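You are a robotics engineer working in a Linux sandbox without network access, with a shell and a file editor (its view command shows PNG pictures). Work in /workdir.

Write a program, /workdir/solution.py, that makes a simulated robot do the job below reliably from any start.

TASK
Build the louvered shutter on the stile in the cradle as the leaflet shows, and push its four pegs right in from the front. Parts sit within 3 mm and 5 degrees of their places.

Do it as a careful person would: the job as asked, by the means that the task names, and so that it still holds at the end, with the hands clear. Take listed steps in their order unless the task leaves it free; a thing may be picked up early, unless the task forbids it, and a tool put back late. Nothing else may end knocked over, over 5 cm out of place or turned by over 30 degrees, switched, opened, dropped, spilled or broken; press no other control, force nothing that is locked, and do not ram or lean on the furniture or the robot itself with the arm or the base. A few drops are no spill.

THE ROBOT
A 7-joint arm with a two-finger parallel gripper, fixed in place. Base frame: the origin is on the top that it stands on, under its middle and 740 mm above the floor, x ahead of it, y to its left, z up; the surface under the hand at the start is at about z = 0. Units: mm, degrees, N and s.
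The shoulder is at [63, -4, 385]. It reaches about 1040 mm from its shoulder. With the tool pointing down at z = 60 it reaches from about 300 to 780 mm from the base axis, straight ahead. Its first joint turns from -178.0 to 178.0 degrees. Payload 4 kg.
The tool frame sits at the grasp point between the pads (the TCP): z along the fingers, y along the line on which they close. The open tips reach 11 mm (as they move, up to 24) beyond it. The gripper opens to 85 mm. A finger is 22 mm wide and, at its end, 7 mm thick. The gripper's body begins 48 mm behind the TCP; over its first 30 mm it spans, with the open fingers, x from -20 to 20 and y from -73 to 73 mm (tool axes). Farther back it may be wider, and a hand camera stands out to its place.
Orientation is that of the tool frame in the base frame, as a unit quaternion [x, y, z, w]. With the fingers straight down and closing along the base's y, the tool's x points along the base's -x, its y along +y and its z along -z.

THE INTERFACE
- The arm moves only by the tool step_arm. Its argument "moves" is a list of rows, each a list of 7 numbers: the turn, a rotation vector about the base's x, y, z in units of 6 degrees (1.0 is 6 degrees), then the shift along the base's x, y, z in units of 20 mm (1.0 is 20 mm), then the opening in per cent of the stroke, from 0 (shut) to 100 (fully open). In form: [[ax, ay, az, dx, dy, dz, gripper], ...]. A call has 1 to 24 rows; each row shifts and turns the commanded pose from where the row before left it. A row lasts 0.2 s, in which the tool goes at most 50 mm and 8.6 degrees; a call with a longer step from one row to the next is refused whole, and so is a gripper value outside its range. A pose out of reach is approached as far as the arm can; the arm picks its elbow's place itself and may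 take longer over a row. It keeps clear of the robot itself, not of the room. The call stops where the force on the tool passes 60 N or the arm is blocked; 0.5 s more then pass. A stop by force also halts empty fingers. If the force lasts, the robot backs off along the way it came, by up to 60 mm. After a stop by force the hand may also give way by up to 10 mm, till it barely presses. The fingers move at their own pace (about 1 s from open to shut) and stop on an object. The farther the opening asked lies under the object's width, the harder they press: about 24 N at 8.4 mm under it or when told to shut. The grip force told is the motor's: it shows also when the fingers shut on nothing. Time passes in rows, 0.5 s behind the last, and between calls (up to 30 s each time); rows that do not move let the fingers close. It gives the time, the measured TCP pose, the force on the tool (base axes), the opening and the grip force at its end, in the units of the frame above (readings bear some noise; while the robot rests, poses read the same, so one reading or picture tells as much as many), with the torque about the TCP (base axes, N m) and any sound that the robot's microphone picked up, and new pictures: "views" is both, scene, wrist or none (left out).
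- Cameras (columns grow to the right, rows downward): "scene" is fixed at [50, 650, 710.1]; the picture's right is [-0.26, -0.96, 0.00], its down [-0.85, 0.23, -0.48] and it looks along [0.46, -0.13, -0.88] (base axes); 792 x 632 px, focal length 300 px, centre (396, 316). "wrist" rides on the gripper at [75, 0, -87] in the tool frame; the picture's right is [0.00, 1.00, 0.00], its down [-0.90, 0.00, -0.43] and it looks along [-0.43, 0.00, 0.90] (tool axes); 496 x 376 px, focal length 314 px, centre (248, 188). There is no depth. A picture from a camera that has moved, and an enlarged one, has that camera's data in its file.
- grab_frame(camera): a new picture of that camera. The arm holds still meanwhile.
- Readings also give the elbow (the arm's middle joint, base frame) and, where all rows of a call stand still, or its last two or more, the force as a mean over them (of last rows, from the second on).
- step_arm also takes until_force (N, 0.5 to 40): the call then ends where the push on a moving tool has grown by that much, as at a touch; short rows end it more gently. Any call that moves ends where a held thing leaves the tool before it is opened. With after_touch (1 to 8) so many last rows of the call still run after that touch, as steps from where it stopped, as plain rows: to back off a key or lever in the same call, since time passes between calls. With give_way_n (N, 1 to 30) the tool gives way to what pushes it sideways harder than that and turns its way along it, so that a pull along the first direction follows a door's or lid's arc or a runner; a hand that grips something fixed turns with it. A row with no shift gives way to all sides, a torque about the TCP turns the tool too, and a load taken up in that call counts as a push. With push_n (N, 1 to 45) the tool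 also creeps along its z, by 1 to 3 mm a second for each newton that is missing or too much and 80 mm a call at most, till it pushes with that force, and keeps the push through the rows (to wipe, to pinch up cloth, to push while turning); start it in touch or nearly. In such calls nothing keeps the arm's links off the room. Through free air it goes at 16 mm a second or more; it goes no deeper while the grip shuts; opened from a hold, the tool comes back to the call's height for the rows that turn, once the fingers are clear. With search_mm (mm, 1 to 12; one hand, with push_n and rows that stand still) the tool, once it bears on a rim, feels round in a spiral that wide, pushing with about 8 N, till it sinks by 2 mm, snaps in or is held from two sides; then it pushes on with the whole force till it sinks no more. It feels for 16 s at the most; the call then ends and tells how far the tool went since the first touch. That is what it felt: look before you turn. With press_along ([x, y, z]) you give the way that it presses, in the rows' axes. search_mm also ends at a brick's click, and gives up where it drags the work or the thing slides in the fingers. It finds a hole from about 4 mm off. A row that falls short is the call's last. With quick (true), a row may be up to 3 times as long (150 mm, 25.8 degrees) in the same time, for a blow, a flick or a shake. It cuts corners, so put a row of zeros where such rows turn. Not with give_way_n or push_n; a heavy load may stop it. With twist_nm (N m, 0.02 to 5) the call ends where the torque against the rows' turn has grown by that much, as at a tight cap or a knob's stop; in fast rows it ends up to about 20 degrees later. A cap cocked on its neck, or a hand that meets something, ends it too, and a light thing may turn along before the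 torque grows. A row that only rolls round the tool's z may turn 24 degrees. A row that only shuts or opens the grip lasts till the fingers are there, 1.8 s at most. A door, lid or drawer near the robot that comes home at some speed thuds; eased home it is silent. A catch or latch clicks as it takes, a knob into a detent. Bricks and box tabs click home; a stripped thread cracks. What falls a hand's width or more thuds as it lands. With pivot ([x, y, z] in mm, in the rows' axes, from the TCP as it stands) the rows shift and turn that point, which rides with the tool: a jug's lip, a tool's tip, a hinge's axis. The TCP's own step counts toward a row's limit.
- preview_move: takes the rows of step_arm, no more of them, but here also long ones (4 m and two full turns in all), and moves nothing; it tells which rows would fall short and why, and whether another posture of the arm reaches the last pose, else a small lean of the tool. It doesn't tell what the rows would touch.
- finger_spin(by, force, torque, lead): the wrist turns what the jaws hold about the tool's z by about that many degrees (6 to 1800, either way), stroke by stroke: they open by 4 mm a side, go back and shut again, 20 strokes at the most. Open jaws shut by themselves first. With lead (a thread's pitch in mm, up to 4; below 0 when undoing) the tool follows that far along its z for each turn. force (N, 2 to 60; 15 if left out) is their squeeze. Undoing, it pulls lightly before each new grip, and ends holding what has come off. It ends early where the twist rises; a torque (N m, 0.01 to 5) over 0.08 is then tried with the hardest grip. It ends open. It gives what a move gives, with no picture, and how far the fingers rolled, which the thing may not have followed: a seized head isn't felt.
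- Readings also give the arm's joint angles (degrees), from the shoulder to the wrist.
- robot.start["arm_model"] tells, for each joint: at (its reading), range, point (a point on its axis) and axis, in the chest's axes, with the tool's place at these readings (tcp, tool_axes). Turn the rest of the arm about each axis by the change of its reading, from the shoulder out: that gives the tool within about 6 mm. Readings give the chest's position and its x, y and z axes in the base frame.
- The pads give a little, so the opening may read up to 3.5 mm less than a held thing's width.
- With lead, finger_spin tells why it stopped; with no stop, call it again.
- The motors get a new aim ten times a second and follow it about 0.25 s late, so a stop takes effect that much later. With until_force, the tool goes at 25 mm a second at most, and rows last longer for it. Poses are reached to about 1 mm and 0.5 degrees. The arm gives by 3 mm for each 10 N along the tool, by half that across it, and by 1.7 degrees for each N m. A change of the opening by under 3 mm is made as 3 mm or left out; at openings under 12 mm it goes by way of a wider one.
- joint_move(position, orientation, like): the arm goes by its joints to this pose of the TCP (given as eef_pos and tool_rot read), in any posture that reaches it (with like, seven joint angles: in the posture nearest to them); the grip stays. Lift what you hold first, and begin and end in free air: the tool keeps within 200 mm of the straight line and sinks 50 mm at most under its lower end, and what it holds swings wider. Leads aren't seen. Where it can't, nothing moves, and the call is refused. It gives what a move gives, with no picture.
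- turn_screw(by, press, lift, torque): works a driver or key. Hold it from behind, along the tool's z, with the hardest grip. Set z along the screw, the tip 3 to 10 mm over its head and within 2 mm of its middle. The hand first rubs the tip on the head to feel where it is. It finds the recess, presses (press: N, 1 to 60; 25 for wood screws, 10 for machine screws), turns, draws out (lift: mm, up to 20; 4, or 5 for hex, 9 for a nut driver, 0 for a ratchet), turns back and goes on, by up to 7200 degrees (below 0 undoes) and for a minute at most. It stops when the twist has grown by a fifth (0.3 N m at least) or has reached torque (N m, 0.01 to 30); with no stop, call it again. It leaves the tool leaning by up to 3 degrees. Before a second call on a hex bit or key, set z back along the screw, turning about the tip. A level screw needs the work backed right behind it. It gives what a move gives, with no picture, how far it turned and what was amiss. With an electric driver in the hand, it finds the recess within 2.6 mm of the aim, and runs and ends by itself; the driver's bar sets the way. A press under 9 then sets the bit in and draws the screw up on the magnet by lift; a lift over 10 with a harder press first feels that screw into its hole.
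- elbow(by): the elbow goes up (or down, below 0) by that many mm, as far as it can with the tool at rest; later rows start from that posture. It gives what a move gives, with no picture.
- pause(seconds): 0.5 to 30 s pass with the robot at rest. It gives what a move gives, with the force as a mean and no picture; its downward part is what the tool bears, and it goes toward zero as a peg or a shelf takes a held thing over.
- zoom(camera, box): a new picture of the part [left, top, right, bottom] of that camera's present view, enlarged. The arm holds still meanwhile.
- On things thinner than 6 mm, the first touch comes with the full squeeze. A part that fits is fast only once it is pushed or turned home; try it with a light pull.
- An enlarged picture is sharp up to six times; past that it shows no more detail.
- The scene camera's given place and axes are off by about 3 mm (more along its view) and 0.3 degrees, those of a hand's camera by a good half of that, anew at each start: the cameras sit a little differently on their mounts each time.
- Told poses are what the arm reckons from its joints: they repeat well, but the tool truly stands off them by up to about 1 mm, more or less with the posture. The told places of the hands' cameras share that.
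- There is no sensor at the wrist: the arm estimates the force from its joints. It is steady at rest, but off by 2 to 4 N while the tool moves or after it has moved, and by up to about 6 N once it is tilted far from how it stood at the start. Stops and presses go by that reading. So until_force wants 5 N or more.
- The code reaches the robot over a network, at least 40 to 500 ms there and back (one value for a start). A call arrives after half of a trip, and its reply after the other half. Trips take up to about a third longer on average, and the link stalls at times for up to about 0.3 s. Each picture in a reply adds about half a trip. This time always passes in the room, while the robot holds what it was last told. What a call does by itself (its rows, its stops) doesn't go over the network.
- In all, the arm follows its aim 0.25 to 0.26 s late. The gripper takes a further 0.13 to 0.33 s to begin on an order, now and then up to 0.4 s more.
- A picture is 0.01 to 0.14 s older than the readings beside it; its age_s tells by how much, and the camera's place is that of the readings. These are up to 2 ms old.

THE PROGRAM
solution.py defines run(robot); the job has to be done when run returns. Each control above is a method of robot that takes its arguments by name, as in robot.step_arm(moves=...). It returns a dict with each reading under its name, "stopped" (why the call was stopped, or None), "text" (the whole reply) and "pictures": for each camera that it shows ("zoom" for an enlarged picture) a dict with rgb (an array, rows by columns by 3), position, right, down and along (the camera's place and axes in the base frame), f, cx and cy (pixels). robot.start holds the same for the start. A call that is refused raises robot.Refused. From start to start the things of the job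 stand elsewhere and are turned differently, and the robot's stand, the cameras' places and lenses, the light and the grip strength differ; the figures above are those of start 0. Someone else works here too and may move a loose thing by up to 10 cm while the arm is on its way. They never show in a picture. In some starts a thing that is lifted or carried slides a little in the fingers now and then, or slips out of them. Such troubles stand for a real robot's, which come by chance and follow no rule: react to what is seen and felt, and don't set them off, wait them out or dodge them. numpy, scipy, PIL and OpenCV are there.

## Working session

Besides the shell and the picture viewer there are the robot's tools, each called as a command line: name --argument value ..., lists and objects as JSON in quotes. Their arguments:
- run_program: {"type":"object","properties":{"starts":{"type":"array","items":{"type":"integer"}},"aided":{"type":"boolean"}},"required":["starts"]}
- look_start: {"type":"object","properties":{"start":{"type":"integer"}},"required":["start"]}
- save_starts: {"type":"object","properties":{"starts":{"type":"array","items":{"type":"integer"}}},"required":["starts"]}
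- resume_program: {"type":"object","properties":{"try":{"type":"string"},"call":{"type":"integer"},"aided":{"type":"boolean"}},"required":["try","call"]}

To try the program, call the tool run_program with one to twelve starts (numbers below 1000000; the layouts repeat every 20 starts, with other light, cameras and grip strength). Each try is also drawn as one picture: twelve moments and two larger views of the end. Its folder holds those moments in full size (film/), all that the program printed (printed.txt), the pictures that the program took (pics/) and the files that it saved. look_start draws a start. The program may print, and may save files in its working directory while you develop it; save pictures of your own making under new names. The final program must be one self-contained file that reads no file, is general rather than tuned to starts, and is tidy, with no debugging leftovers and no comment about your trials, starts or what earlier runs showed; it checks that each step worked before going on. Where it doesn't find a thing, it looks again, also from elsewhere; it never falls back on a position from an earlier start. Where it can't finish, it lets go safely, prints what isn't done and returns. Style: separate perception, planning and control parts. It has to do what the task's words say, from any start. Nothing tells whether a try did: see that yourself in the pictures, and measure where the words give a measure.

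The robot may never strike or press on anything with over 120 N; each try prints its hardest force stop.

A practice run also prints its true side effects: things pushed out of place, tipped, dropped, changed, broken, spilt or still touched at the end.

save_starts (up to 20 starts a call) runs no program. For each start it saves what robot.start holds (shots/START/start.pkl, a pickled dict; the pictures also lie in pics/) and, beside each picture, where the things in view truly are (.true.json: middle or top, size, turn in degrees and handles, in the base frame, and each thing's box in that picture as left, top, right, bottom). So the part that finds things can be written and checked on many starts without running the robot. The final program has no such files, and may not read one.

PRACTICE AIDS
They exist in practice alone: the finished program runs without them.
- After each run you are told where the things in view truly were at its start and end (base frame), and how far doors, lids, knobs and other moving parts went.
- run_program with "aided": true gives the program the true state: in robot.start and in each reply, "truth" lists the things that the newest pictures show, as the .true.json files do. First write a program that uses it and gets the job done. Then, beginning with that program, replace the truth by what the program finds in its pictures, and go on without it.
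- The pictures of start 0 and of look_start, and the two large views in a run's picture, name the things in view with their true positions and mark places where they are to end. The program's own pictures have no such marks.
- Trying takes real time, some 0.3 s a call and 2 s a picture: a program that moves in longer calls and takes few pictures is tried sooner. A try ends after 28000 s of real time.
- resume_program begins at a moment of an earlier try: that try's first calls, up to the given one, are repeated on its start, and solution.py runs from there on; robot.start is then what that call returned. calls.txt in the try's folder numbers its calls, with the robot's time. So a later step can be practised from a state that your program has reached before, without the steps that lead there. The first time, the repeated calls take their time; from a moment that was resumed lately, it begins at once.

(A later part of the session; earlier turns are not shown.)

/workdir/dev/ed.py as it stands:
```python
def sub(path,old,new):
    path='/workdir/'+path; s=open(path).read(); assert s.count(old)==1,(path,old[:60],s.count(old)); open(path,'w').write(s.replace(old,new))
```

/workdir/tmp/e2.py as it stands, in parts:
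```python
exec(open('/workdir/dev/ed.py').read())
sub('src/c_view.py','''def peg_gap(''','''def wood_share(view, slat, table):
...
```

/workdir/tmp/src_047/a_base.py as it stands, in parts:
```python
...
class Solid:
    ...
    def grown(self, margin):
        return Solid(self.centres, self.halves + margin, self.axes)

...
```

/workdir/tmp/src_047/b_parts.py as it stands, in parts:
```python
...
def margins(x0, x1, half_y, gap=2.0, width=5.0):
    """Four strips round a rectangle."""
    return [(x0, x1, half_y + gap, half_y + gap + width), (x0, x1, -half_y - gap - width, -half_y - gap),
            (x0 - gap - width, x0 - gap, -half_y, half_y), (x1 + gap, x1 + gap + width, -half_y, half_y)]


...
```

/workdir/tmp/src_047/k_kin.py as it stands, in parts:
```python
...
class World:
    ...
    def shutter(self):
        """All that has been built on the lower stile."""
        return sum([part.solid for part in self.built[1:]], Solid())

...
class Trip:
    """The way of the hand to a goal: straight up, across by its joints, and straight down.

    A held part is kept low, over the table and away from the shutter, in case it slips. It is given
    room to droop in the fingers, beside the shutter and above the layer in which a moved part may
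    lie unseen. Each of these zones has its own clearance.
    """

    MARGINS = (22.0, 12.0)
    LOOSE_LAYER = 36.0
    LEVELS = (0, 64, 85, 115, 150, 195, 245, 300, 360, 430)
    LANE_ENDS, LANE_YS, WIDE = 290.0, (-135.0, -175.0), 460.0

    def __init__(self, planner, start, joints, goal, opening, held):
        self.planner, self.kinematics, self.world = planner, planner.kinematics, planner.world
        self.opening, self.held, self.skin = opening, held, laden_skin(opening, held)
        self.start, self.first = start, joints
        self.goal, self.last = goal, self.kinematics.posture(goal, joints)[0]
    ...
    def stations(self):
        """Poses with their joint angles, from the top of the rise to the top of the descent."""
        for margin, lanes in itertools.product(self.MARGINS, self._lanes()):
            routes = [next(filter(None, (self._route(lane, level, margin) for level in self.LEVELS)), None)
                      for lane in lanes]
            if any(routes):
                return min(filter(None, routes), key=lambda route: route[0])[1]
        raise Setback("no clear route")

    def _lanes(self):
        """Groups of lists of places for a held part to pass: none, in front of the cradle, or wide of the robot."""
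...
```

```bash
cd /workdir; diff tmp/src_039/k_kin.py src/k_kin.py; cat src/l_grips.py
```

```text
261c261
<         self.zones += [self.world.shutter().grown(droop)] if droop > 15 else []
---
>         self.zones += [self.world.shutter().grown(2 * droop)] if droop > 15 else []
class Grip:
    """A way to hold a part, as the tool's pose in the part's frame.

    The fingers close across the part, `along` its x, with their tips a `gap` above its underside.
    The tool leans from straight down toward that x, and the camera is on that side unless
    `flipped`. A `skew` turns all this about the vertical, and the part follows as the fingers
    close. They come in wider than the part by the `slack`. The part lies with that `side` up.
    """

    def __init__(self, kind, along, lean, gap, flipped=False, skew=0.0, slack=14.0, cost=0.0, side=0):
        _, half_width, half_height = kind.half[[0, 2, 1]] if side % 2 else kind.half
        self.width, self.height, self.side, self.cost = 2 * half_width, 2 * half_height, side, cost
        self.opening = self.width / cos(skew) + 22 * abs(sin(skew)) + slack
        axes = leaning(EX, lean) * ([-1, -1, 1] if flipped else 1)
        pads = np.array([along, 0, gap - half_height + 11 * (cos(lean) + abs(sin(lean)))])
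        closed = Pose(pads - (tip_reach(self.width) - 11) * axes[:, 2], axes)
        self.closed, self.pose = quarter_turns(side) @ closed, quarter_turns(side) @ closed.turned(skew * EZ, pads)


BOTH = (False, True)
RELEASE_SLACK = 5.0
COMB_OFFSET = UPPER_STILE.half[1] + SLAT.half[1] * sin(SLOT_ANGLE) + SLAT.half[2] * cos(SLOT_ANGLE)


def lengthwise_peg_grip(aside, lean, flipped):
    """A peg taken between the back of its head and its tip."""
    grip = Grip(Kind("peg", 4, [0], centred(8, 23, 8), Outline(), None), aside, lean, 2.0, flipped, slack=12,
                cost=0.8 + abs(lean) / 40 + abs(aside) / 10)
    grip.pose = grip.closed = Pose(12 * EX, turn(90 * EZ)) @ grip.pose
    return grip


def rolled_slat_grip(along, gap, slack, roll, flipped):
    """A slat that lies with one long edge raised, taken with the fingers upright."""
    grip = Grip(SLAT, along, 0, gap, flipped, slack=slack, cost=3 + (gap - slack) / 10)
    grip.pose = grip.closed = Pose(axes=turn(roll * EX)) @ grip.pose
    return grip


# Grips by which a part is only carried to a better place.
CARRYING_GRIPS = {
    RAIL: [Grip(RAIL, along, lean, 4.0, skew=skew, cost=abs(skew) / 10 + abs(along) / 80 + abs(lean) / 60)
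           for along, lean in ((0, 0), (0, -25), (0, 25), (-20, 45), (-45, 62)) for skew in (0, 14, -14, 28, -28)],
    SLAT: [Grip(SLAT, along, lean, gap, flipped, slack=8, cost=(gap + 5) / 8 + abs(along) / 200 + abs(lean) / 20)
           for along in (-33, -43, -53, -63) for lean in (0, 20, -20) for gap in (-5, 1.3) for flipped in BOTH],
    PEG: [Grip(PEG, along, lean, 2.0, flipped, slack=12, cost=abs(lean) / 40 + abs(along) / 10)
          for along in (0, 6, 11, -6) for lean in (0, 15, -15, 30, -30) for flipped in BOTH]
    + [lengthwise_peg_grip(aside, lean, flipped)
       for aside in (0, 5, -5) for lean in (0, 15, -15, 30, -30) for flipped in BOTH],
    UPPER_STILE: [Grip(UPPER_STILE, 0, lean, 8.0, skew=skew, cost=abs(skew) / 10)
                  for lean in (0, 28, -28, 45) for skew in (0, 20, -20)],
}

AWKWARD_GRIPS = {
    RAIL: [Grip(RAIL, along, lean, gap, flipped, cost=1 + gap / 20 + abs(lean) / 60)
           for along in (0, -35) for lean in (0, 25, -25, 50, -50) for gap in (4, 14) for flipped in BOTH],
    SLAT: [Grip(SLAT, along, lean, gap, flipped, slack=8, cost=1 + (gap + 5) / 16 + abs(lean) / 60)
           for along in (0, -20, -40, -60) for lean in (0, 25, -25, 50, -50) for gap in (-3, 1.3) for flipped in BOTH]
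    + [rolled_slat_grip(along, gap, slack, roll, flipped) for along in range(-60, 1, 15)
       for gap, slack in ((-5, 8), (-2.5, 8), (-2.5, 3.6)) for roll in (14, -14) for flipped in BOTH]
    + [Grip(SLAT, along, 0, 1.8, slack=3.6, cost=2) for along in range(-60, 1, 15)],
    PEG: [Grip(PEG, along, lean, gap, flipped, slack=8, cost=1 + gap / 10 + abs(lean) / 40)
          for along in (0, 8, -8) for lean in (0, 25, -25, 45, -45) for gap in (2, 8) for flipped in BOTH],
    UPPER_STILE: [Grip(UPPER_STILE, along, lean, 20.0, flipped, cost=1 + abs(along) / 20)
                  for along in (0, -20) for lean in (0, 28, -28, 50, -50) for flipped in BOTH],
}

# The few of all these that tell whether a place on the table is a good one.
PLAIN_GRIPS = {RAIL: CARRYING_GRIPS[RAIL][:15:5], UPPER_STILE: CARRYING_GRIPS[UPPER_STILE][::3],
               SLAT: CARRYING_GRIPS[SLAT][26:36:4] + AWKWARD_GRIPS[SLAT][-5::2],
               PEG: CARRYING_GRIPS[PEG][:6:2] + CARRYING_GRIPS[PEG][40:46:2]}

# Shallow grips by which a part that lies on the wrong side is tipped onto the next.
TURNING_GRIPS = {
    kind: [Grip(kind, 0, lean, 2 * kind.half[2 - side % 2] - 10, side=side, cost=abs(lean) / 30)
           for side in (1, 2, 3) for lean in (0, 25, -25, 45, -45)] for kind in CARRYING_GRIPS}

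# Grips by which a part can be put in its seat, with the camera looking at its leading end.
RAIL_GRIPS = [Grip(RAIL, along, lean, 4.0, cost=abs(lean - 55) / 40)
              for along, lean in ((-35, 55), (-10, 45), (-35, 65), (5, 35))]
SLAT_GRIPS = [Grip(SLAT, along, 65, gap, slack=12, cost=cost)
              for along, gap, cost in ((-53, -6.6, 0), (-69, -6.6, 1.5), (-69, -9.6, 1.6), (-70, -12.6, 1.7))]
STILE_GRIPS = [Grip(UPPER_STILE, 0, lean, 12.0, cost=abs(lean) / 40) for lean in (0, 15, -15, 28, -28)]
PEG_GRIPS = [Grip(PEG, 5.5 - 11 * (cos(lean) + sin(lean)), lean, 2.0, True, slack=12, cost=lean / 60)
             for lean in (10, 20, 25, 30)]


def standing(stile, x, height, facing):
    """The pose of a part that stands on the stile, x down, with its upper face toward a bearing."""
    return stile @ Pose([x, 0, height], axes_from(heading(facing), heading(facing + 90)))


def rail_seats(stile, mortise):
    return [standing(stile, MORTISE_X[mortise], 18 + RAIL.half[0], facing) for facing in (-90, 90)]


def slat_seat(stile, slot):
    return standing(stile, SLOT_X[slot], 18 - SLOT_DEPTH + SLAT.half[0], SLOT_ANGLE - 90)


def stile_seats(stile):
    seat = stile.shifted((36 + 2 * RAIL.half[0]) * EZ)
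    return [seat, seat.reversed()]


PEG_HOLES = list(itertools.product((LOWER_STILE, UPPER_STILE), range(2)))


def peg_seat(stile, mortise):
    """A peg's pose when it is right in a hole of this stile."""
    height = (PEG_HOLE_DEPTH - 18) * (1 if stile.kind is UPPER_STILE else -1)
    return stile.pose @ Pose([MORTISE_X[mortise], -15 - PEG.half[0], height], turn(90 * EZ))


class Pick:
    """A part, the stance of it that a grip refers to, and that grip.

    At `hover` the hand waits and looks, above anything that may lie on the table.
    """

    def __init__(self, part, stance, grip, cost):
        self.part, self.stance, self.grip, self.cost = part, stance, grip, cost
        self.tool = stance @ grip.pose
        lowest = self.tool(hand_skin(round(grip.opening)))[:, 2].min()
        up = EZ - self.tool.y * self.tool.y[2]
        self.hover = self.tool.shifted(max(35.0, 52.0 - lowest) * up / max(up[2], 0.3))


class Handling:
    """Chooses parts, grips, and places to lay a part down so as to grip it anew."""

    LEAST_ROOM = 0.7

    def __init__(self, planner):
        self.planner, self.world, self.kinematics = planner, planner.world, planner.kinematics
        self.failures = []

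    def penalty(self, tool):
        """The added cost of a tool pose at which taking or touching a part has failed before."""
        marks = 25 * np.eye(3)
        count = sum(np.abs(failure(marks) - tool(marks)).max() < 8 for failure in self.failures)
        return count ** 2 if count < 3 else np.inf

    def pick(self, part, stance, grip, obstacles):
        """The pick with its cost, which is infinite if it can't be made."""
        pick = Pick(part, stance, grip, np.inf)
        if pick.tool.z[2] > -0.2 or abs(pick.tool.y[2]) > 0.7:
            return pick
        joints, cost = self.kinematics.posture(pick.tool)
        if joints is None or self.planner.link_clearance(joints, obstacles) < 15:
            return pick
        room = min(self.planner.hand_clearance(pick.tool, gap, obstacles) for gap in (grip.opening, grip.width))
        if room > self.LEAST_ROOM:
            pick.cost = (max(cost, self.planner.cost(pick.hover, grip.opening, obstacles, 5.0))
                         + grip.cost + 1 / room + self.penalty(pick.tool))
        return pick

    def picks(self, parts, grips, without=()):
        """All ways to take one of these parts by one of these grips, easiest first."""
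        picks = []
        for part in parts:
            obstacles = self.world.solid(part, *without)
            picks += [self.pick(part, stance, grip, obstacles) for stance in part.stances() for grip in grips]
        return sorted((pick for pick in picks if np.isfinite(pick.cost)), key=lambda pick: pick.cost)

    def way_out(self, pick, held):
        """The tool's poses for lifting a gripped part, which is first drawn out from under the stand's plate."""
        obstacles, low = self.world.solid(pick.part), pick.tool.shifted(10 * EZ)
        points, width = pick.tool(held.pose(held.kind.skin)), pick.grip.width
        for length, angle in itertools.product(range(0, 141, 10), range(0, 360, 15)):
            shift = length * heading(angle)
            if UNDER_STAND.distance(points * [1, 1, 0] + shift).min() > 18 and (not length or all(
                    np.isfinite(self.planner.cost(low.shifted(share * shift), width, obstacles, 1.0, held=held))
                    for share in (0.25, 0.5, 0.75, 1))):
                return [low, low.shifted(shift)][:length] + [pick.hover.shifted(10 * EZ + shift)]
        return [pick.hover.shifted(10 * EZ)]

    def seat_cost(self, tool, opening, stops):
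        """How awkward the tool's pose at a seat is, or the worst of its `stops(tool)` on the way there."""
        obstacles = self.world.solid()
        return max(self.planner.cost(pose, opening, obstacles, 2.0) for pose in (tool, *stops(tool)))

    def usable(self, grips, seats, stops):
        """Those grips by which a part can be put in one of its seats, easiest first."""
        costs = [grip.cost + min(self.seat_cost(seat @ grip.pose, grip.opening, stops) for seat in seats)
                 for grip in grips]
        if not np.isfinite(min(costs)):
            raise Setback("its place is out of reach")
        return [grips[i] for i in np.argsort(costs) if costs[i] < min(costs) + 1.5]

    def waiting_place(self, tool):
        """The tool's pose moved out in front of the shutter, as far as a drooping part needs and the arm allows."""
        poses = [tool.shifted(-gap * self.world.stile.y) for gap in (90, 75, 60, 45, 30)]
        return poses[np.argmin([self.kinematics.posture(pose)[1] + 0.6 * index for index, pose in enumerate(poses)])]

    def rail_sightings(self, tool):
        """Where the tool goes, from its pose at the upper stile's seat, for a look at each rail's top."""
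        stile, sightings = self.world.stile, []
        tool = tool.shifted(42 * EZ - 50 * stile.y)
        lens = tool @ LENS
        seen = lens.p + lens.z * (stile_seats(stile)[0].p[2] - lens.p[2]) / lens.z[2]
        for x in MORTISE_X:
            way = (x - stile.local(seen)[0]) * stile.x
            tools = [tool.shifted(way - less * unit(way)) for less in (0, 20, 40, 60)]
            costs = [self.kinematics.posture(pose)[1] + 0.2 * index for index, pose in enumerate(tools)]
            sightings.append(tools[np.argmin(costs)])
        return sightings

    def comb_slide(self):
        """The shift along the shutter that keeps the upper stile's end off the robot while it combs from behind."""
        stile = self.world.stile
        points = stile(UPPER_STILE.skin + 45 * EY) - self.kinematics.shoulder
        return max((shift * stile.x for shift in (0, 20, -20, 42, -42)),
                   key=lambda shift: min(100, np.linalg.norm((points + shift)[:, :2], axis=1).min()))

    def slat_release(self, stile, slot, grip_pose):
        """Where to let go of a slat, as deep and upright as the rails and its neighbours allow, and the cost."""
        seat = slat_seat(stile, slot)
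        firm, yielding = (sum([part.solid for part in self.world.built if (part.kind is SLAT) == soft], Solid())
                          for soft in BOTH)
        choices = []
        for short, tilt in ((0, 0), (3, 0), (3, 1.5), (3, -1.5), (5, 2.5), (5, -2.5)):
            pose = seat.shifted(short * EZ).turned(tilt * seat.z, seat((SLAT.half[0] - 9) * EX))
            room, give = (self.planner.hand_clearance(pose @ grip_pose, SLAT.width + RELEASE_SLACK, solid)
                          for solid in (firm, yielding))
            choices.append((0.3 * (short + abs(tilt)) + 1.5 * max(0, 3 - room) + 0.5 * max(0, 2 - give), pose))
        return min(choices, key=lambda choice: choice[0])

    def slat_grip(self, slot):
        return min(SLAT_GRIPS, key=lambda grip: grip.cost + self.slat_release(self.world.stile, slot, grip.pose)[0])

    def peg_release(self, seat, grip_pose):
        """How far short of its seat a peg has to be let go, so that the hand keeps off the shutter."""
        shorts, obstacles = (0, 3, 6, 9, 12), self.world.solid()
        rooms = [self.planner.hand_clearance(seat.shifted(-short * seat.x) @ grip_pose, 21, obstacles) for short in shorts]
        return next((short for short, room in zip(shorts, rooms) if room > 1), shorts[-1])

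    def _easiest(self, tools, opening, margin, without):
        obstacles = self.world.solid(*without)
        costs = [self.planner.cost(tool, opening, obstacles, margin) for tool in tools]
        if not np.isfinite(min(costs)):
            raise Setback("the peg is out of reach")
        return tools[np.argmin(costs)]

    def poke(self, seat):
        """The shut hand's pose when the edge of its fingertips touches the back of a seated peg."""
        edge = Pose([11, 0, -tip_reach(0)])
        tools = [seat @ Pose([PEG.half[0] - PEG_HEAD, 0, 0], grip.pose.R) @ edge for grip in PEG_GRIPS]
        return self._easiest(tools, 0, -1.0, ())

    def pinch(self, stile, mortise):
        """The hand's pose for pinching an upper peg and its stile together."""
        spot = stile.pose @ Pose([MORTISE_X[mortise], -PEG_HEAD / 2, 0])
        tools = [side @ Grip(UPPER_STILE, 0, lean, 6.0).pose
                 for side in (spot, spot.reversed()) for lean in (0, 15, -15, 28, -28, 38, -38, 48, -48)]
        return self._easiest(tools, 85, 2.0, ())

    def _is_covered(self, part):
        lifted = part.solid.at(Pose(4 * EZ))
        return any(lifted.distance(other.pose(other.kind.skin)).min() < -0.5
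                   for other in self.world.loose if other.stray and other.pose.p[2] > part.pose.p[2])

    def next_parts(self, kind):
        """Groups of the uncovered parts of a kind: each stray by itself, then the others from the stage's end."""
        stage, parts = self.world.stage, self.world.all_of(kind)
        parts = [part for part in parts if not self._is_covered(part)] or parts
        parts.sort(key=lambda part: np.linalg.norm(part.pose.p - stage.pose.p) if stage else 0)
        strays = sorted((part for part in parts if part.stray), key=lambda part: -part.pose.p[2])
        return list(filter(None, [[part] for part in strays] + [[part for part in parts if not part.stray]]))

    def rests(self, part):
        """Poses in which the part could be laid down: slats across the stage, others on the table."""
        stage = self.world.stage
        if part.kind is not SLAT or stage is None:
            return self.table_rests(part)
        top = stage.pose @ quarter_turns(stage.side) @ Pose(stage.kind.half[2 - stage.side % 2] * EZ)
        return [top @ Pose([x, 0, SLAT.half[2]], turn(angle * EZ))
                for x in (0, 50, -50, 100, -100, 150, -150) for angle in (90, -90)]

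    def table_rests(self, part, floor=0.0):
        """Poses near the part's own in which it lies clear of all things, on the table or at a level above it."""
        obstacles = self.world.solid(part) + UNDER_STAND.grown(25)
        spots = np.array([self.kinematics.shoulder * [1, 1, 0] + reach * heading(angle) + floor * EZ
                          for reach in range(330, 721, 30) for angle in range(-90, 130, 4)])
        spots = spots[obstacles.distance(spots + 15 * EZ) > 14.9]
        footprint = np.unique(part.kind.solid.grown(4).skin(12.0) * [1, 1, 0], axis=0)
        rests = []
        for spot in sorted(spots, key=lambda spot: np.linalg.norm(spot - part.pose.p)):
            nearby = obstacles.near(spot, 250)
            for angle in range(0, 360, 30):
                rest = Pose(spot, turn((bearing(self.kinematics.outward(spot)) + angle) * EZ))
                if (self.world.overhang(rest(footprint)).max() < max(0, part.kind.length / 2 - 110)
                        and nearby.distance(rest(footprint) + 8 * EZ).min() > 7.9):
                    rests.append(rest.shifted(part.kind.half[2] * EZ))
        return rests[:400:1 + len(rests[:400]) // 100]

    def lowest_release(self, part, grip, height):
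        """A low tool pose, with a height free above it, that holds a part level over a place to leave it.

        That is one of its usual rests or else on top of flat things, but never behind the cradle.
        """
        obstacles, hold = self.world.solid(), quarter_turns(-grip.side) @ grip.closed
        for rests in self.rests(part), self.table_rests(part, 20):
            for lift, rest in itertools.product((0, 15, 30, 45), rests):
                x, y, _ = self.world.stile.local(rest.p)
                tool = rest.shifted((lift + grip.height / 2 - part.kind.half[2]) * EZ) @ hold
                if (y < 0 or abs(x) > 300) and all(
                        self.planner.cost(tool.shifted(up * EZ), grip.width + 8, obstacles, 2.0) < 5 for up in (0, height)):
                    return tool
        raise Setback(f"no place to lay the {part.kind.name} down")

    def best_rest(self, part, firsts, grips):
        """Of the first picks, the best to lay the part where one of the grips can take it, and that place."""
        obstacles = self.world.solid(part)
        onward = [min((self.pick(part, rest, grip, obstacles) for grip in grips), key=lambda pick: pick.cost)
                  for rest in self.rests(part)]
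        onward = sorted((pick for pick in onward if np.isfinite(pick.cost)), key=lambda pick: pick.cost)[:8]
        choices = [(first.cost + second.cost + self.pick(part, rest, first.grip, obstacles).cost / 2, first, rest)
                   for first in firsts for second in onward for rest in Part(part.kind, second.stance).stances()]
        cost, first, rest = min(choices, key=lambda choice: choice[0], default=(np.inf, None, None))
        return (first, rest) if np.isfinite(cost) else None

    def transfer(self, parts, grips):
        """A pick and a place to lay the part from which it can be taken by one of the grips, or None."""
        kind = parts[0].kind
        for choice, ways in ((parts[:3], CARRYING_GRIPS), (parts[3:], CARRYING_GRIPS), (parts, AWKWARD_GRIPS)):
            picks = sorted(self.picks(choice, ways[kind]), key=lambda pick: pick.cost + 0.5 * parts.index(pick.part))
            for part in dict.fromkeys(pick.part for pick in picks):
                plan = self.best_rest(part, [pick for pick in picks if pick.part is part][:6], grips)
                if plan:
                    return plan
        return None

    def way_to_take(self, groups, grips, limit):
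        """The next pick from the groups of parts, and the place to lay the part if it has to be gripped anew.

        A pick by one of the grips that costs more than the limit is the last choice.
        """
        for parts in groups:
            picks = self.picks(parts, grips)
            plan = None if picks and picks[0].cost <= limit else self.transfer(parts, grips)
            if plan or picks:
                return plan or (picks[0], None)
        return None, None

    @staticmethod
    def _past_balance(kind, grip):
        """The pose of a part on its edge, as far past its balance as keeps the hand off the table."""
        balance, skin = np.degrees(np.arctan2(grip.width, grip.height)), hand_skin(round(grip.width + RELEASE_SLACK))
        for beyond in (11, 8, 5, 3):
            tilt = (balance + beyond) * (1 if grip.side == 1 else -1)
            tilted = on_table(kind, Pose(axes=turn(tilt * EX)) @ quarter_turns(-grip.side))
            if (tilted @ grip.closed)(skin)[:, 2].min() > 2:
                break
        return tilted

    def turn_over(self, part):
        """A pick, a pose from which the part tips onto its next side, and the shift that lets it; or None."""
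        picks = self.picks([part], TURNING_GRIPS[part.kind])[:4] if part.side else []
        obstacles, choices = self.world.solid(part), []
        for pick, rest in itertools.product(picks, self.table_rests(part) if picks else []):
            tilted = Pose(rest.p * [1, 1, 0], rest.R) @ self._past_balance(part.kind, pick.grip)
            tool = tilted @ pick.grip.closed
            away = -52 * np.sign(rest.y @ tool.z) * rest.y
            cost = max(self.planner.cost(tool.shifted(shift), pick.grip.width + RELEASE_SLACK, obstacles, 1.0)
                       for shift in (0 * EZ, 50 * EZ, away))
            choices.append((pick.cost + cost + np.linalg.norm(rest.p - part.pose.p) / 300, pick, tilted, away))
        cost, *plan = min(choices, key=lambda choice: choice[0], default=[np.inf])
        return plan if np.isfinite(cost) else None

    def _touches(self, part, obstacles):
        """Poses in which the shut fingertips can press on top of a part, with their costs, easiest first.

        A peg is best pressed on or near its shank, since its head tends to roll.
        """
        tips = np.array([[x, y, tip_reach(0)] for x in (-11, 11) for y in (-7, 7)])
        across, choices = np.cross(EZ, unit(part.pose.x * [1, 1, 0])) * part.kind.half[1] / 2, []
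        shank = [(part.pose(19 * EX), -3), (part.pose(4.5 * EX), -1)] if part.kind is PEG else []
        for spot, doubt in shank + [(part.pose.p + side * across, abs(side)) for side in (0, 1, -1)]:
            spot[2] = part.solid.top_under(spot[None], 300.0)[0]
            for yaw, lean, roll in itertools.product(range(-75, 76, 15), (0, 15, 28, 45, 62), (0, 90, -90)):
                axes = leaning(turn(yaw * EZ) @ self.kinematics.outward(spot), lean) @ turn(roll * EZ)
                heights = tips @ axes[2]
                tool = Pose(spot - axes @ tips[heights < heights.min() + 1].mean(axis=0), axes)
                if spot[2] > 1 and (lean < 30 or not roll) and (lean or not roll):
                    cost = max(self.planner.cost(tool.shifted(lift * EZ), 0, obstacles, 1.5) for lift in (0, 50))
                    choices.append((cost + lean / 40 + abs(roll) / 200 + doubt + self.penalty(tool), tool))
        return sorted((choice for choice in choices if np.isfinite(choice[0])), key=lambda choice: choice[0])

    def _free_shifts(self, part, obstacles):
        """Level shifts that slide a part into nothing, shortest first."""
        points = part.pose(part.kind.skin)
        footprint = np.unique(points.round() * [1, 1, 0], axis=0) + (max(0, points[:, 2].min()) + 3) * EZ
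        nearby, shifts = obstacles.near(part.pose.p, 550), []
        touching, brink = np.sum(nearby.distance(footprint) < 0), max(30, self.world.overhang(footprint).max() + 4)
        for way in (self.world.stile.R @ heading(angle) for angle in range(0, 360, 15)):
            for length in (5, 10, 16, 24, 34, 46, 60, 80, 100, 125, 150, 180, 210, 240, 270, 300):
                overlap = np.sum(nearby.distance(footprint + length * way) < 0)
                if overlap > 1.5 * touching + 2 or self.world.overhang(footprint + length * way).max() > brink:
                    break
                shifts += [] if overlap else [length * way]
        return sorted(shifts, key=np.linalg.norm)

    def drag(self, part):
        """A pose of the fingertips on a part, and a shift that takes it to where it can be gripped, or None."""
        kind, obstacles = part.kind, self.world.solid(part)
        level = on_table(kind, Pose(part.pose.p, turn(bearing(part.pose.x) * EZ)) @ quarter_turns(-part.side))
        grips = TURNING_GRIPS[kind] if part.side else PLAIN_GRIPS[kind]
        touches, least, plan = self._touches(part, obstacles)[:40], np.inf, None
        for shift in self._free_shifts(part, obstacles) if touches else ():
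            effort = np.linalg.norm(shift) / 150
            if effort + 1 > least:
                break
            moved = level.shifted(shift) if part.side else settled(kind, level.shifted(shift), obstacles)
            picks = self.picks([Part(kind, moved)], grips, [part])
            path = [*np.linspace(shift, 0 * shift, 5)[:-1], shift + 50 * EZ]
            for _, tool in touches if picks and picks[0].cost + effort < least else ():
                if all(np.isfinite(self.planner.cost(tool.shifted(step), 0, obstacles, 1.5)) for step in path):
                    least, plan = picks[0].cost + effort, (tool, shift)
                    break
        return plan
```

```bash
cd /workdir; cat > tmp/e.py <<'E'
exec(open('/workdir/dev/ed.py').read())
sub('src/k_kin.py','''    MARGINS = (22.0, 12.0)
    LOOSE_LAYER''','''    MARGIN, LEAST_MARGIN = 22.0, 12.0
    LOOSE_LAYER''')
sub('src/k_kin.py','''        self.zones += [self.world.shutter().grown(2 * droop)] if droop > 15 else []
''','''        self.margins = [self.MARGIN, self.LEAST_MARGIN]
        if droop > 15:
            self.zones.append(self.world.shutter().grown(droop))
            self.margins.insert(0, self.MARGIN + np.array([0, 0, droop]))
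''')
sub('src/k_kin.py','itertools.product(self.MARGINS, self._lanes())','itertools.product(self.margins, self._lanes())')
E
python3 tmp/e.py; (OMP_NUM_THREADS=1 python3 dev/dry.py 0 1 0 1 2 3 4 10 11 12 13 14 > tmp/dry_a.txt 2>&1) &  (OMP_NUM_THREADS=1 python3 dev/dry.py 0 2 5 6 7 8 9 15 16 17 18 19 > tmp/dry_b.txt 2>&1); wait; bash dev/dsum.sh tmp/dry_a.txt tmp/dry_b.txt; grep -h LAYOUT tmp/dry_[ab].txt
```

```text
20 of 20


      2   ! jump 
LAYOUT 0 OK 33s 467
LAYOUT 1 OK 32s 444
LAYOUT 2 OK 26s 428
LAYOUT 3 OK 31s 471
LAYOUT 4 OK 39s 495
LAYOUT 10 OK 33s 466
LAYOUT 11 OK 34s 484
LAYOUT 12 OK 41s 526
LAYOUT 13 OK 38s 499
LAYOUT 14 OK 38s 483
LAYOUT 5 OK 39s 489
LAYOUT 6 OK 34s 471
LAYOUT 7 OK 35s 466
LAYOUT 8 OK 34s 470
LAYOUT 9 OK 33s 463
LAYOUT 15 OK 34s 464
LAYOUT 16 OK 36s 507
LAYOUT 17 OK 31s 455
LAYOUT 18 OK 31s 455
LAYOUT 19 OK 36s 478
```

```bash
cd /workdir; cat src/m_arm.py src/n_look.py src/p_hand.py
```

```text
# =============================================================================
# Control
# =============================================================================


class Arm:
    """The robot, with a record of the pose and the opening last asked of it and of what it holds."""

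    STROKE = 85.0

    def __init__(self, robot, planner):
        self.robot, self.planner = robot, planner
        self.reading = robot.start
        self.aim = self.pose
        self.opening = self.STROKE
        self.mount = Pose()
        self.held, self.grip, self.held_width = None, None, 0.0
        self.first_view = View(robot.start["pictures"]["wrist"])
        self.camera = self.pose.inverse() @ self.first_view.told

    @property
    def pose(self):
        return Pose(self.reading["eef_pos"], Rotation.from_quat(self.reading["tool_rot"]).as_matrix())

    @property
    def joints(self):
        return np.array(self.reading["joint angles"], float)

    @property
    def force(self):
        return np.array(self.reading["ft_force"], float)

    @property
    def width(self):
        return self.reading["width"]

    def _row(self, start, end):
        row = [*rotvec_of(end.R @ start.R.T) / 6, *(end.p - start.p) / 20, 100 * self.opening / self.STROKE]
        return [float(value) for value in row]

    def _aim_after(self, stop, poses):
        """Where the robot's commanded pose is after a call through these poses."""
        if not stop:
            return poses[-1]
        row = re.search(r"row (\d+).*row's line", stop)
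        if row is None:
            return self.pose
        start, end = poses[int(row[1]) - 1], poses[int(row[1])]
        line = end.p - start.p
        return start.toward(end, (self.pose.p - start.p) @ line / max(line @ line, 1e-6))

    def _note(self, reading, poses):
        """Takes in the reply to a move through the poses. False if the robot stopped on the way."""
        self.reading = reading
        self.aim = self._aim_after(reading["stopped"], poses)
        if self.held and (self.width < self.held_width - 6 or "left the tool" in (reading["stopped"] or "")):
            self._test_grip()
        return not reading["stopped"]

    def _test_grip(self):
        """Gives the fingers time to shut, which tells whether the part is gone, twisted, or held as before."""
        part, former = self.carried, self.held_width
        self.reading = self.robot.step_arm(moves=[self._row(self.aim, self.aim)] * 8)
        if self.width < 2.5:
            self.held = None
            self.planner.world.lose(part)
            raise Setback(f"the {part.kind.name} slipped out of the fingers")
        if self.width < former - 6:
            self.held_width = self.width
            raise Setback(f"the {part.kind.name} has twisted in the fingers")

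    def follow(self, poses, **options):
        """One row to each pose in turn. False if the robot stopped on the way."""
        for first in range(0, len(poses), 24):
            batch = [self.aim, *poses[first:first + 24]]
            rows = [self._row(*pair) for pair in zip(batch, batch[1:])]
            if not self._note(self.robot.step_arm(moves=rows, **options), batch):
                return False
        return True

    def move(self, *poses, step=30.0, spin=7.5, **options):
        """Along straight lines through the poses. False if the robot stopped on the way."""
        stops = [self.aim, *poses]
        return self.follow([pose for pair in zip(stops, stops[1:]) for pose in straight(*pair, step, spin)], **options)

    def steered(self, goal):
        """The pose to ask for in order to reach the goal, given how the arm now lags behind its aim."""
        pose = self.pose
        return Pose(goal.p + self.aim.p - pose.p, self.aim.R @ pose.R.T @ goal.R)

    def _change_posture(self, pose, joints):
        """By the joints to a pose. False if the robot stopped on the way, None if it refused to go."""
        try:
            reading = self.robot.joint_move(position=pose.p.tolist(), like=joints.tolist(),
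                                            orientation=Rotation.from_matrix(pose.R).as_quat().tolist())
        except self.robot.Refused:
            return None
        return self._note(reading, [self.aim, pose])

    def _swing(self, pose, joints):
        """Along the way of an even turn of all joints to a pose. False if the robot stopped on the way."""
        arrived = self._change_posture(pose, joints)
        if arrived is None:
            return self.move(*(step for step, _ in self.planner.kinematics.sweep(self.joints, joints)[:-1]), pose)
        return arrived

    def unwind(self):
        """Takes the arm to its easiest posture for the present pose, if its shoulder has got far from that."""
        joints = self.planner.kinematics.posture(self.aim)[0]
        if joints is not None and np.abs(joints - self.joints)[:3].max() > 80:
            self._change_posture(self.aim, joints)

    def travel(self, goal, opening=None):
        """To the goal by a clear route, the fingers going to the opening meanwhile."""
        start, regrip = self.aim, opening is not None and abs(opening - self.opening) > 1
        gap = max(self.width, opening) if regrip else self.width
        (top, _), *stations = Trip(self.planner, start, self.joints, goal, gap, self.held).stations()
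        self.opening = opening if regrip else self.opening
        arrived = (top is start or self.move(top, step=45)) and all(self._swing(*station) for station in stations)
        if arrived and (self.aim is not goal or (regrip and top is start)):
            arrived = self.move(goal, step=45)
        if arrived and np.linalg.norm(self.pose.p - goal.p) > 3:
            arrived = self.move(goal)
        if not arrived or np.linalg.norm(self.pose.p - goal.p) > 5:
            raise Setback("the arm fell short of its goal")

    def feel(self, goal, step=5.0, force=10.0):
        """Slowly in a straight line until something is in the way. Returns how far the tool fell short."""
        way, end = unit(goal.p - self.aim.p), goal.p + self.pose.p - self.aim.p
        for _ in range(4):
            start = self.pose
            if self.move(goal, step=step, until_force=force) or (self.pose.p - start.p) @ way < 0.7:
                break
        return (end - self.pose.p) @ way

    def set_opening(self, opening):
        self.opening = opening
        self.follow([self.aim])
        return self.width

    def release(self, slack):
        """Opens the fingers a little, and returns the part that they held, at its present pose."""
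        part, self.held = self.carried, None
        self.set_opening(max(self.held_width, self.grip.width) + slack)
        return part

    @property
    def carried(self):
        """The held part in the base frame."""
        return Part(self.held.kind, self.pose @ self.held.pose)

    def holding_at(self, pose):
        """The tool's pose when the held part is at this one."""
        return pose @ self.held.pose.inverse()

    def view(self, points=None):
        """A picture from the hand camera, enlarged round the points if there are any."""
        if points is None:
            picture = self.robot.grab_frame(camera="wrist")["pictures"]["wrist"]
        else:
            box = self.first_view.box_round(points, self.pose @ self.camera @ self.mount)
            picture = self.robot.zoom(camera="wrist", box=box)["pictures"]["zoom"]
        return View(picture, self.mount, hand_solid(self.width).at(self.pose))


class Lookout:
    """Takes the hand camera about and keeps the world up to date."""

    OVERVIEW = ((-380, -90), (400, -30), (200, 150), (0, -100))
    SECOND_OVERVIEW = ((-200, 120), (-200, -170), (250, -150), (420, 120), (0, 150))
    UNKNOWN = Solid.box((-2000, 2000), (-2000, 2000), (0, 300))

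    def __init__(self, arm):
        self.arm, self.planner, self.world = arm, arm.planner, arm.planner.world
        self.table = None
        self.searched = []

    def look_at(self, points, distance, enlarged=False, **options):
        """A list with a view of the points, or an empty one if the arm can't get to see them."""
        arm, points = self.arm, np.atleast_2d(points)
        for pose in self.planner.viewpoints(points, distance, arm.joints, arm.STROKE, **options)[:3]:
            try:
                arm.travel(pose, None if arm.held else arm.STROKE)
            except Setback:
                continue
            return [arm.view(points if enlarged else None)]
        return []

    def overview(self, places):
        """Views from high up of places on the table, given in the lower stile's frame."""
        return [view for x, y in places for view in self.look_at(self.world.stile([x, y, -36]), 560)]

    def view_ends(self, part):
        """Close views of a long part's two ends."""
        return [view for end in (-1, 1) for view in self.look_at(part.pose(end * part.kind.half[0] * EX), 240)]

    def view_flank(self, part):
        """A slanting view across a long part."""
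        across = bearing(part.pose.x) + 90 - bearing(self.planner.kinematics.outward(part.pose.p))
        return self.look_at(part.pose.p, 260, yaws=across + np.array([0, 25, -25, 180, 155, 205]), leans=(58, -18))

    def find_cradle(self):
        """Looks round until the lower stile is seen, and returns that view."""
        foot = self.planner.kinematics.shoulder * [1, 1, 0]
        for angle in (30, -10, 70, -50, 110):
            centre = foot + 350 * heading(angle)
            for view in self.look_at(centre, 560):
                self.world.stile = find_lower_stile(view, centre, foot)
                if self.world.stile is not None:
                    return view
        raise Setback("the cradle is not to be seen")

    def first_survey(self):
        """Finds the cradle and the leaflet, calibrates the camera on the lower stile, and finds the parts."""
        arm, world = self.arm, self.world
        world.fixtures["leaflet"] = self.UNKNOWN
        views = [self.find_cradle(), *self.overview(self.OVERVIEW)]
        self.table = np.median([table_colour(view) for view in views], axis=0)
        leaflet = find_leaflet(views, self.table, world.stile)
        if leaflet is None:
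            views += self.overview(self.SECOND_OVERVIEW)
            leaflet = find_leaflet(views, self.table, world.stile)
        world.fixtures["leaflet"] = Solid() if leaflet is None else LEAFLET.at(leaflet)
        close = [view for yaw in (0, -80, 80)
                 for view in self.look_at(world.stile(18 * EZ), 300, yaws=(yaw, yaw - 15, yaw + 15))]
        arm.mount, world.stile = calibrate(views + close, world.stile)
        world.fixtures["cradle"] = CRADLE.at(world.stile)
        world.built = [Part(LOWER_STILE, world.stile)]
        for view in views:
            view.remount(arm.mount)
        self._find_lying(views)
        if self.missing():
            self._find_lying(views + self.overview(self.SECOND_OVERVIEW))
        world.mark_table()
        for kind in self.missing():
            self._search(kind, views, [])

    def survey(self):
        """Finds all loose parts anew, and looks closely for those that are not where they were."""
        world = self.world
        former, views = world.loose, []
        for places in (self.OVERVIEW, self.SECOND_OVERVIEW):
            views += self.overview(places)
            self._find_lying(views)
            found = world.loose
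            world.loose = [part for part in former if any(part.lies_like(other.pose, 8) for other in found)]
            for kind in self.missing():
                self._search(kind, views, [part.pose.p for part in found + former if part.kind is kind])
            former = world.loose
            if not self.missing():
                return

    def examine(self, kind, spot):
        """Looks at a spot from three sides for a part, however it lies. True if there is one."""
        world, views = self.world, []
        points = spot * [1, 1, 0] + [[x, y, 25] for x in (-30, 30) for y in (-30, 30)]
        for _ in range(3):
            views += self.look_at(points, 240 + 0.6 * kind.length, unlike=[view.camera.p for view in views])
        part = len(views) > 1 and find_stray(views, kind, self.table, spot, world.lookalikes(kind), world.solid())
        if not part:
            return False
        world.loose.append(part)
        if kind is UPPER_STILE and part.side % 2:
            part.pose = right_way_round(self.view_flank(part), part, world.solid(part))
        return True

    def confirms(self, part):
        """Whether a part that was just built in is seen in its place, from here or else from above."""
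        others = self.world.solid(part)
        return (is_in_place([self.arm.view()], part, others)
                or is_in_place(self.look_at(part.pose(part.kind.skin), 300), part, others))

    def fallen_slats(self):
        """The slats that were built in, but that two looks from the front show to be out of their slots."""
        stile, slats = self.world.stile, self.world.built_of(SLAT)
        front = bearing(-stile.y) - bearing(self.planner.kinematics.outward(stile.p))
        for yaws in (10, 20, 0), (-10, 30):
            views = self.look_at(stile(110 * EZ), 400, yaws=front + np.array(yaws), leans=(-15, -25)) if slats else []
            slats = [slat for slat in slats if views and wood_share(views[0], slat, self.table) < 0.5]
        return slats

    def measure_peg(self, stile, mortise):
        """How far the peg in a hole of this stile is seen to stand out."""
        seat, others = peg_seat(stile, mortise), self.world.solid(self.world.peg_in(stile, mortise), stile)
        points = seat([[x, y, 9] for x in (-25, -8, 6) for y in (-9, 9)] + [[40, y, 20] for y in (-30, 30)])
        return peg_gap(self.look_at(points, 240, enlarged=True), seat, stile, others)

    def missing(self):
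        return [kind for kind in (UPPER_STILE, RAIL, SLAT, PEG) if self.world.missing(kind, self.arm.held) > 0]

    def _find_lying(self, views):
        """Finds anew the loose parts that lie in the usual ways."""
        world = self.world
        hidden = world.shutter() + STAND + world.fixtures["leaflet"]
        world.loose = []
        for kind in self.missing():
            world.loose += find_parts(views, kind, world.missing(kind, self.arm.held), self.table,
                                      world.stile(-30 * EY), world.solid(), hidden)

    def _search(self, kind, views, likely):
        """Examines the likely places, then those where the views show something unexplained or a part was last seen.

        Places that were `searched` before come later.
        """
        world, tried = self.world, []
        near = world.last_seen.get(kind, world.stile.p)

        def doubt(score, spot):
            visits = sum(np.linalg.norm((spot - other)[:2]) < 70 for other in self.searched)
            return np.linalg.norm((spot - near)[:2]) / 800 + max(0, world.overhang(spot)) / 200 + 0.3 * visits - score

        while kind in self.missing() and len(tried) < 4:
            known = world.lookalikes(kind)
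            spots = [(0.3, near)] + stray_spots(views, kind, self.table, world.stile(-30 * EY), known, world.overhang)
            spots = [spot for spot in likely + [spot for _, spot in sorted(spots, key=lambda spot: doubt(*spot))]
                     if known.distance(spot[None])[0] > -1 and self.planner.kinematics.faces(spot)
                     and all(np.linalg.norm(spot - other) > 70 for other in tried)]
            if not spots:
                return
            self.searched.append(spots[0])
            if not self.examine(kind, spots[0]):
                tried.append(spots[0])
            likely = [spot for spot in likely if spot is not spots[0]]


class Porter:
    """Picks parts up and lays them down."""

    def __init__(self, arm, handling, lookout):
        self.arm, self.handling, self.lookout, self.world = arm, handling, lookout, handling.world

    def fetch(self, kind, grips):
        """Gets a part of this kind into one of the grips, by way of a better place if need be."""
        laid = self.put_down(grips) if self.arm.held else None
        for _ in range(10):
            groups = [[laid]] if laid else self.handling.next_parts(kind)
            if not groups:
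                raise Setback(f"no {kind.name} is to be seen")
            pick, rest = self.handling.way_to_take(groups, grips, np.inf if laid else 4.0)
            if pick is None:
                laid = None
                self.rearrange([parts[0] for parts in groups])
            elif self.take(pick):
                if rest is None:
                    return
                laid = self.lay(rest)
        raise Setback(f"the {kind.name} lies badly")

    def put_down(self, grips):
        """Lays the held part where one of the grips can take it and returns it; else puts it aside and looks for it."""
        arm = self.arm
        if self.check_hold(arm.view()):
            part, grip = arm.carried, copy.copy(arm.grip)
            grip.pose = arm.held.pose.inverse()
            plan = self.handling.best_rest(part, [Pick(part, part.pose, grip, 0.0)], grips)
            if plan:
                return self.lay(plan[1])
        self.put_aside()
        self.lookout.survey()
        return None

    def put_aside(self):
        """Lets the held part go over the nearest free place, from as low as the hand gets.

        The hand comes down from high enough for a part that droops, which the table then turns back.
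        """
        arm = self.arm
        height = 30 + 0.8 * np.linalg.norm(arm.held.pose(arm.held.kind.skin), axis=1).max()
        tool = self.handling.lowest_release(arm.carried, arm.grip, height)
        arm.travel(tool.shifted(height * EZ))
        arm.feel(tool)
        self.world.lose(arm.release(8))
        self.back_off(50)

    def rearrange(self, parts):
        """Turns over or drags one of these parts, which can't be taken as they lie, and finds it again."""
        for part in parts:
            if self.turn_over(part) or self.drag(part):
                self.world.lose(part)
                if self.lookout.examine(part.kind, part.pose.p):
                    return
                raise Setback(f"the {part.kind.name} is not where it was left")
        self.world.lose(parts[0])
        raise Setback(f"no way to take the {parts[0].kind.name}")

    def turn_over(self, part):
        """Stands a part on its edge and whisks the fingers from under it. False if there is no way to."""
        arm, plan = self.arm, self.handling.turn_over(part)
        if plan is None:
            return False
        pick, tilted, away = plan
        if self.take(pick):
            self.lower(tilted.shifted(-3 * EZ))
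            part.pose = arm.release(RELEASE_SLACK).pose
            arm.move(arm.aim.shifted(0.15 * away), step=3)
            arm.move(arm.aim.shifted(0.85 * away), step=45)
            arm.move(arm.aim.shifted(50 * EZ))
        return True

    def drag(self, part):
        """Draws a part over the table with the shut fingertips. False if there is no way to."""
        arm, plan = self.arm, self.handling.drag(part)
        if plan is None:
            return False
        touch, shift = plan
        self.handling.failures.append(touch)
        arm.travel(touch.shifted(50 * EZ), 0)
        arm.move(touch.shifted(14 * EZ))
        arm.feel(touch.shifted(-min(10, part.pose.p[2]) * EZ))
        pressed = arm.aim.shifted(-2.5 * EZ)
        arm.move(pressed)
        arm.move(pressed.shifted(shift), step=3, until_force=20)
        part.pose = part.pose.shifted((arm.aim.p - pressed.p) * [1, 1, 0])
        arm.move(arm.aim.shifted(55 * EZ))
        return True

    def take(self, pick):
        """Looks at the part from just above, grips it and lifts it. False if it lies too differently for that."""
        arm, part, grip = self.arm, pick.part, pick.grip
        obstacles = self.world.solid(part)
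        self.handling.failures.append(pick.tool)
        views = self.lookout.view_ends(part) if part.kind is UPPER_STILE else []
        reaches = (20.0, 10.0, 5.0, 3.0) if views else (6.0, 3.0, 1.5, 0.7)
        arm.travel(pick.hover, grip.opening)
        fit = fit_lying(views + [arm.view()], part.kind, pick.stance, obstacles, reaches)
        if fit.support < 0.55 or fit.end_support < 0.25:
            self.world.lose(part)
            raise Setback(f"the {part.kind.name} is not where it was")
        part.pose = fit.pose
        pick = self.handling.pick(part, fit.pose, grip, obstacles)
        if not np.isfinite(pick.cost):
            return False
        if np.linalg.norm(pick.hover.p - arm.aim.p) > 3:
            arm.move(pick.hover)
        self.world.lose(part)
        if arm.feel(pick.tool) > 3:
            raise Setback(f"something is in the way of the fingers at the {part.kind.name}")
        if not grip.width - 5 < arm.set_opening(0) < grip.width + 4:
            arm.set_opening(grip.opening)
            raise Setback(f"the fingers missed the {part.kind.name}")
        arm.held = Part(part.kind, grip.closed.inverse().shifted(arm.pose.local(pick.tool.p) * [1, 0, 1]))
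        arm.grip, arm.held_width = grip, arm.width
        self.handling.failures.pop()
        arm.move(*self.handling.way_out(pick, arm.held), step=15)
        return True

    def check_hold(self, view):
        """Finds how the part sits in the fingers now. False if the picture doesn't tell."""
        arm = self.arm
        fit = fit_held([view], arm.held, arm.pose, self.world.solid())
        if fit.support < 0.45 or arm.width < arm.grip.width - 6:
            return False
        arm.held.pose = arm.pose.inverse() @ fit.pose
        return True

    def lower(self, rest):
        """Brings the held part down to a pose; returns the height that it was lowered by."""
        arm, stage = self.arm, self.world.stage
        height = max(35.0, 55.0 - rest(arm.held.kind.skin)[:, 2].min())
        arm.travel(arm.holding_at(rest.shifted(height * EZ)))
        view = arm.view()
        self.check_hold(view)
        if stage and stage.solid.distance(rest.p[None])[0] < 5:
            if fit_placed([view], stage, self.world.solid(stage) + arm.carried.solid).support < 0.4:
                self.world.lose(stage)
                raise Setback("the upper stile is not where it was")
        arm.move(arm.holding_at(rest.shifted(height * EZ)))
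        arm.feel(arm.holding_at(rest.shifted(0.3 * EZ)))
        return height

    def lay(self, rest):
        """Lays the held part down, and returns it as it lies."""
        arm, height = self.arm, self.lower(rest)
        part = arm.release(8)
        part.pose = settled(part.kind, part.pose, self.world.solid())
        self.world.loose.append(part)
        self.back_off(height - 10)
        return part

    def back_off(self, rise):
        """Draws the open fingers off a part, and lifts them."""
        back = self.arm.aim.shifted(-22 * self.arm.aim.z)
        self.arm.move(back, back.shifted(rise * EZ))
```

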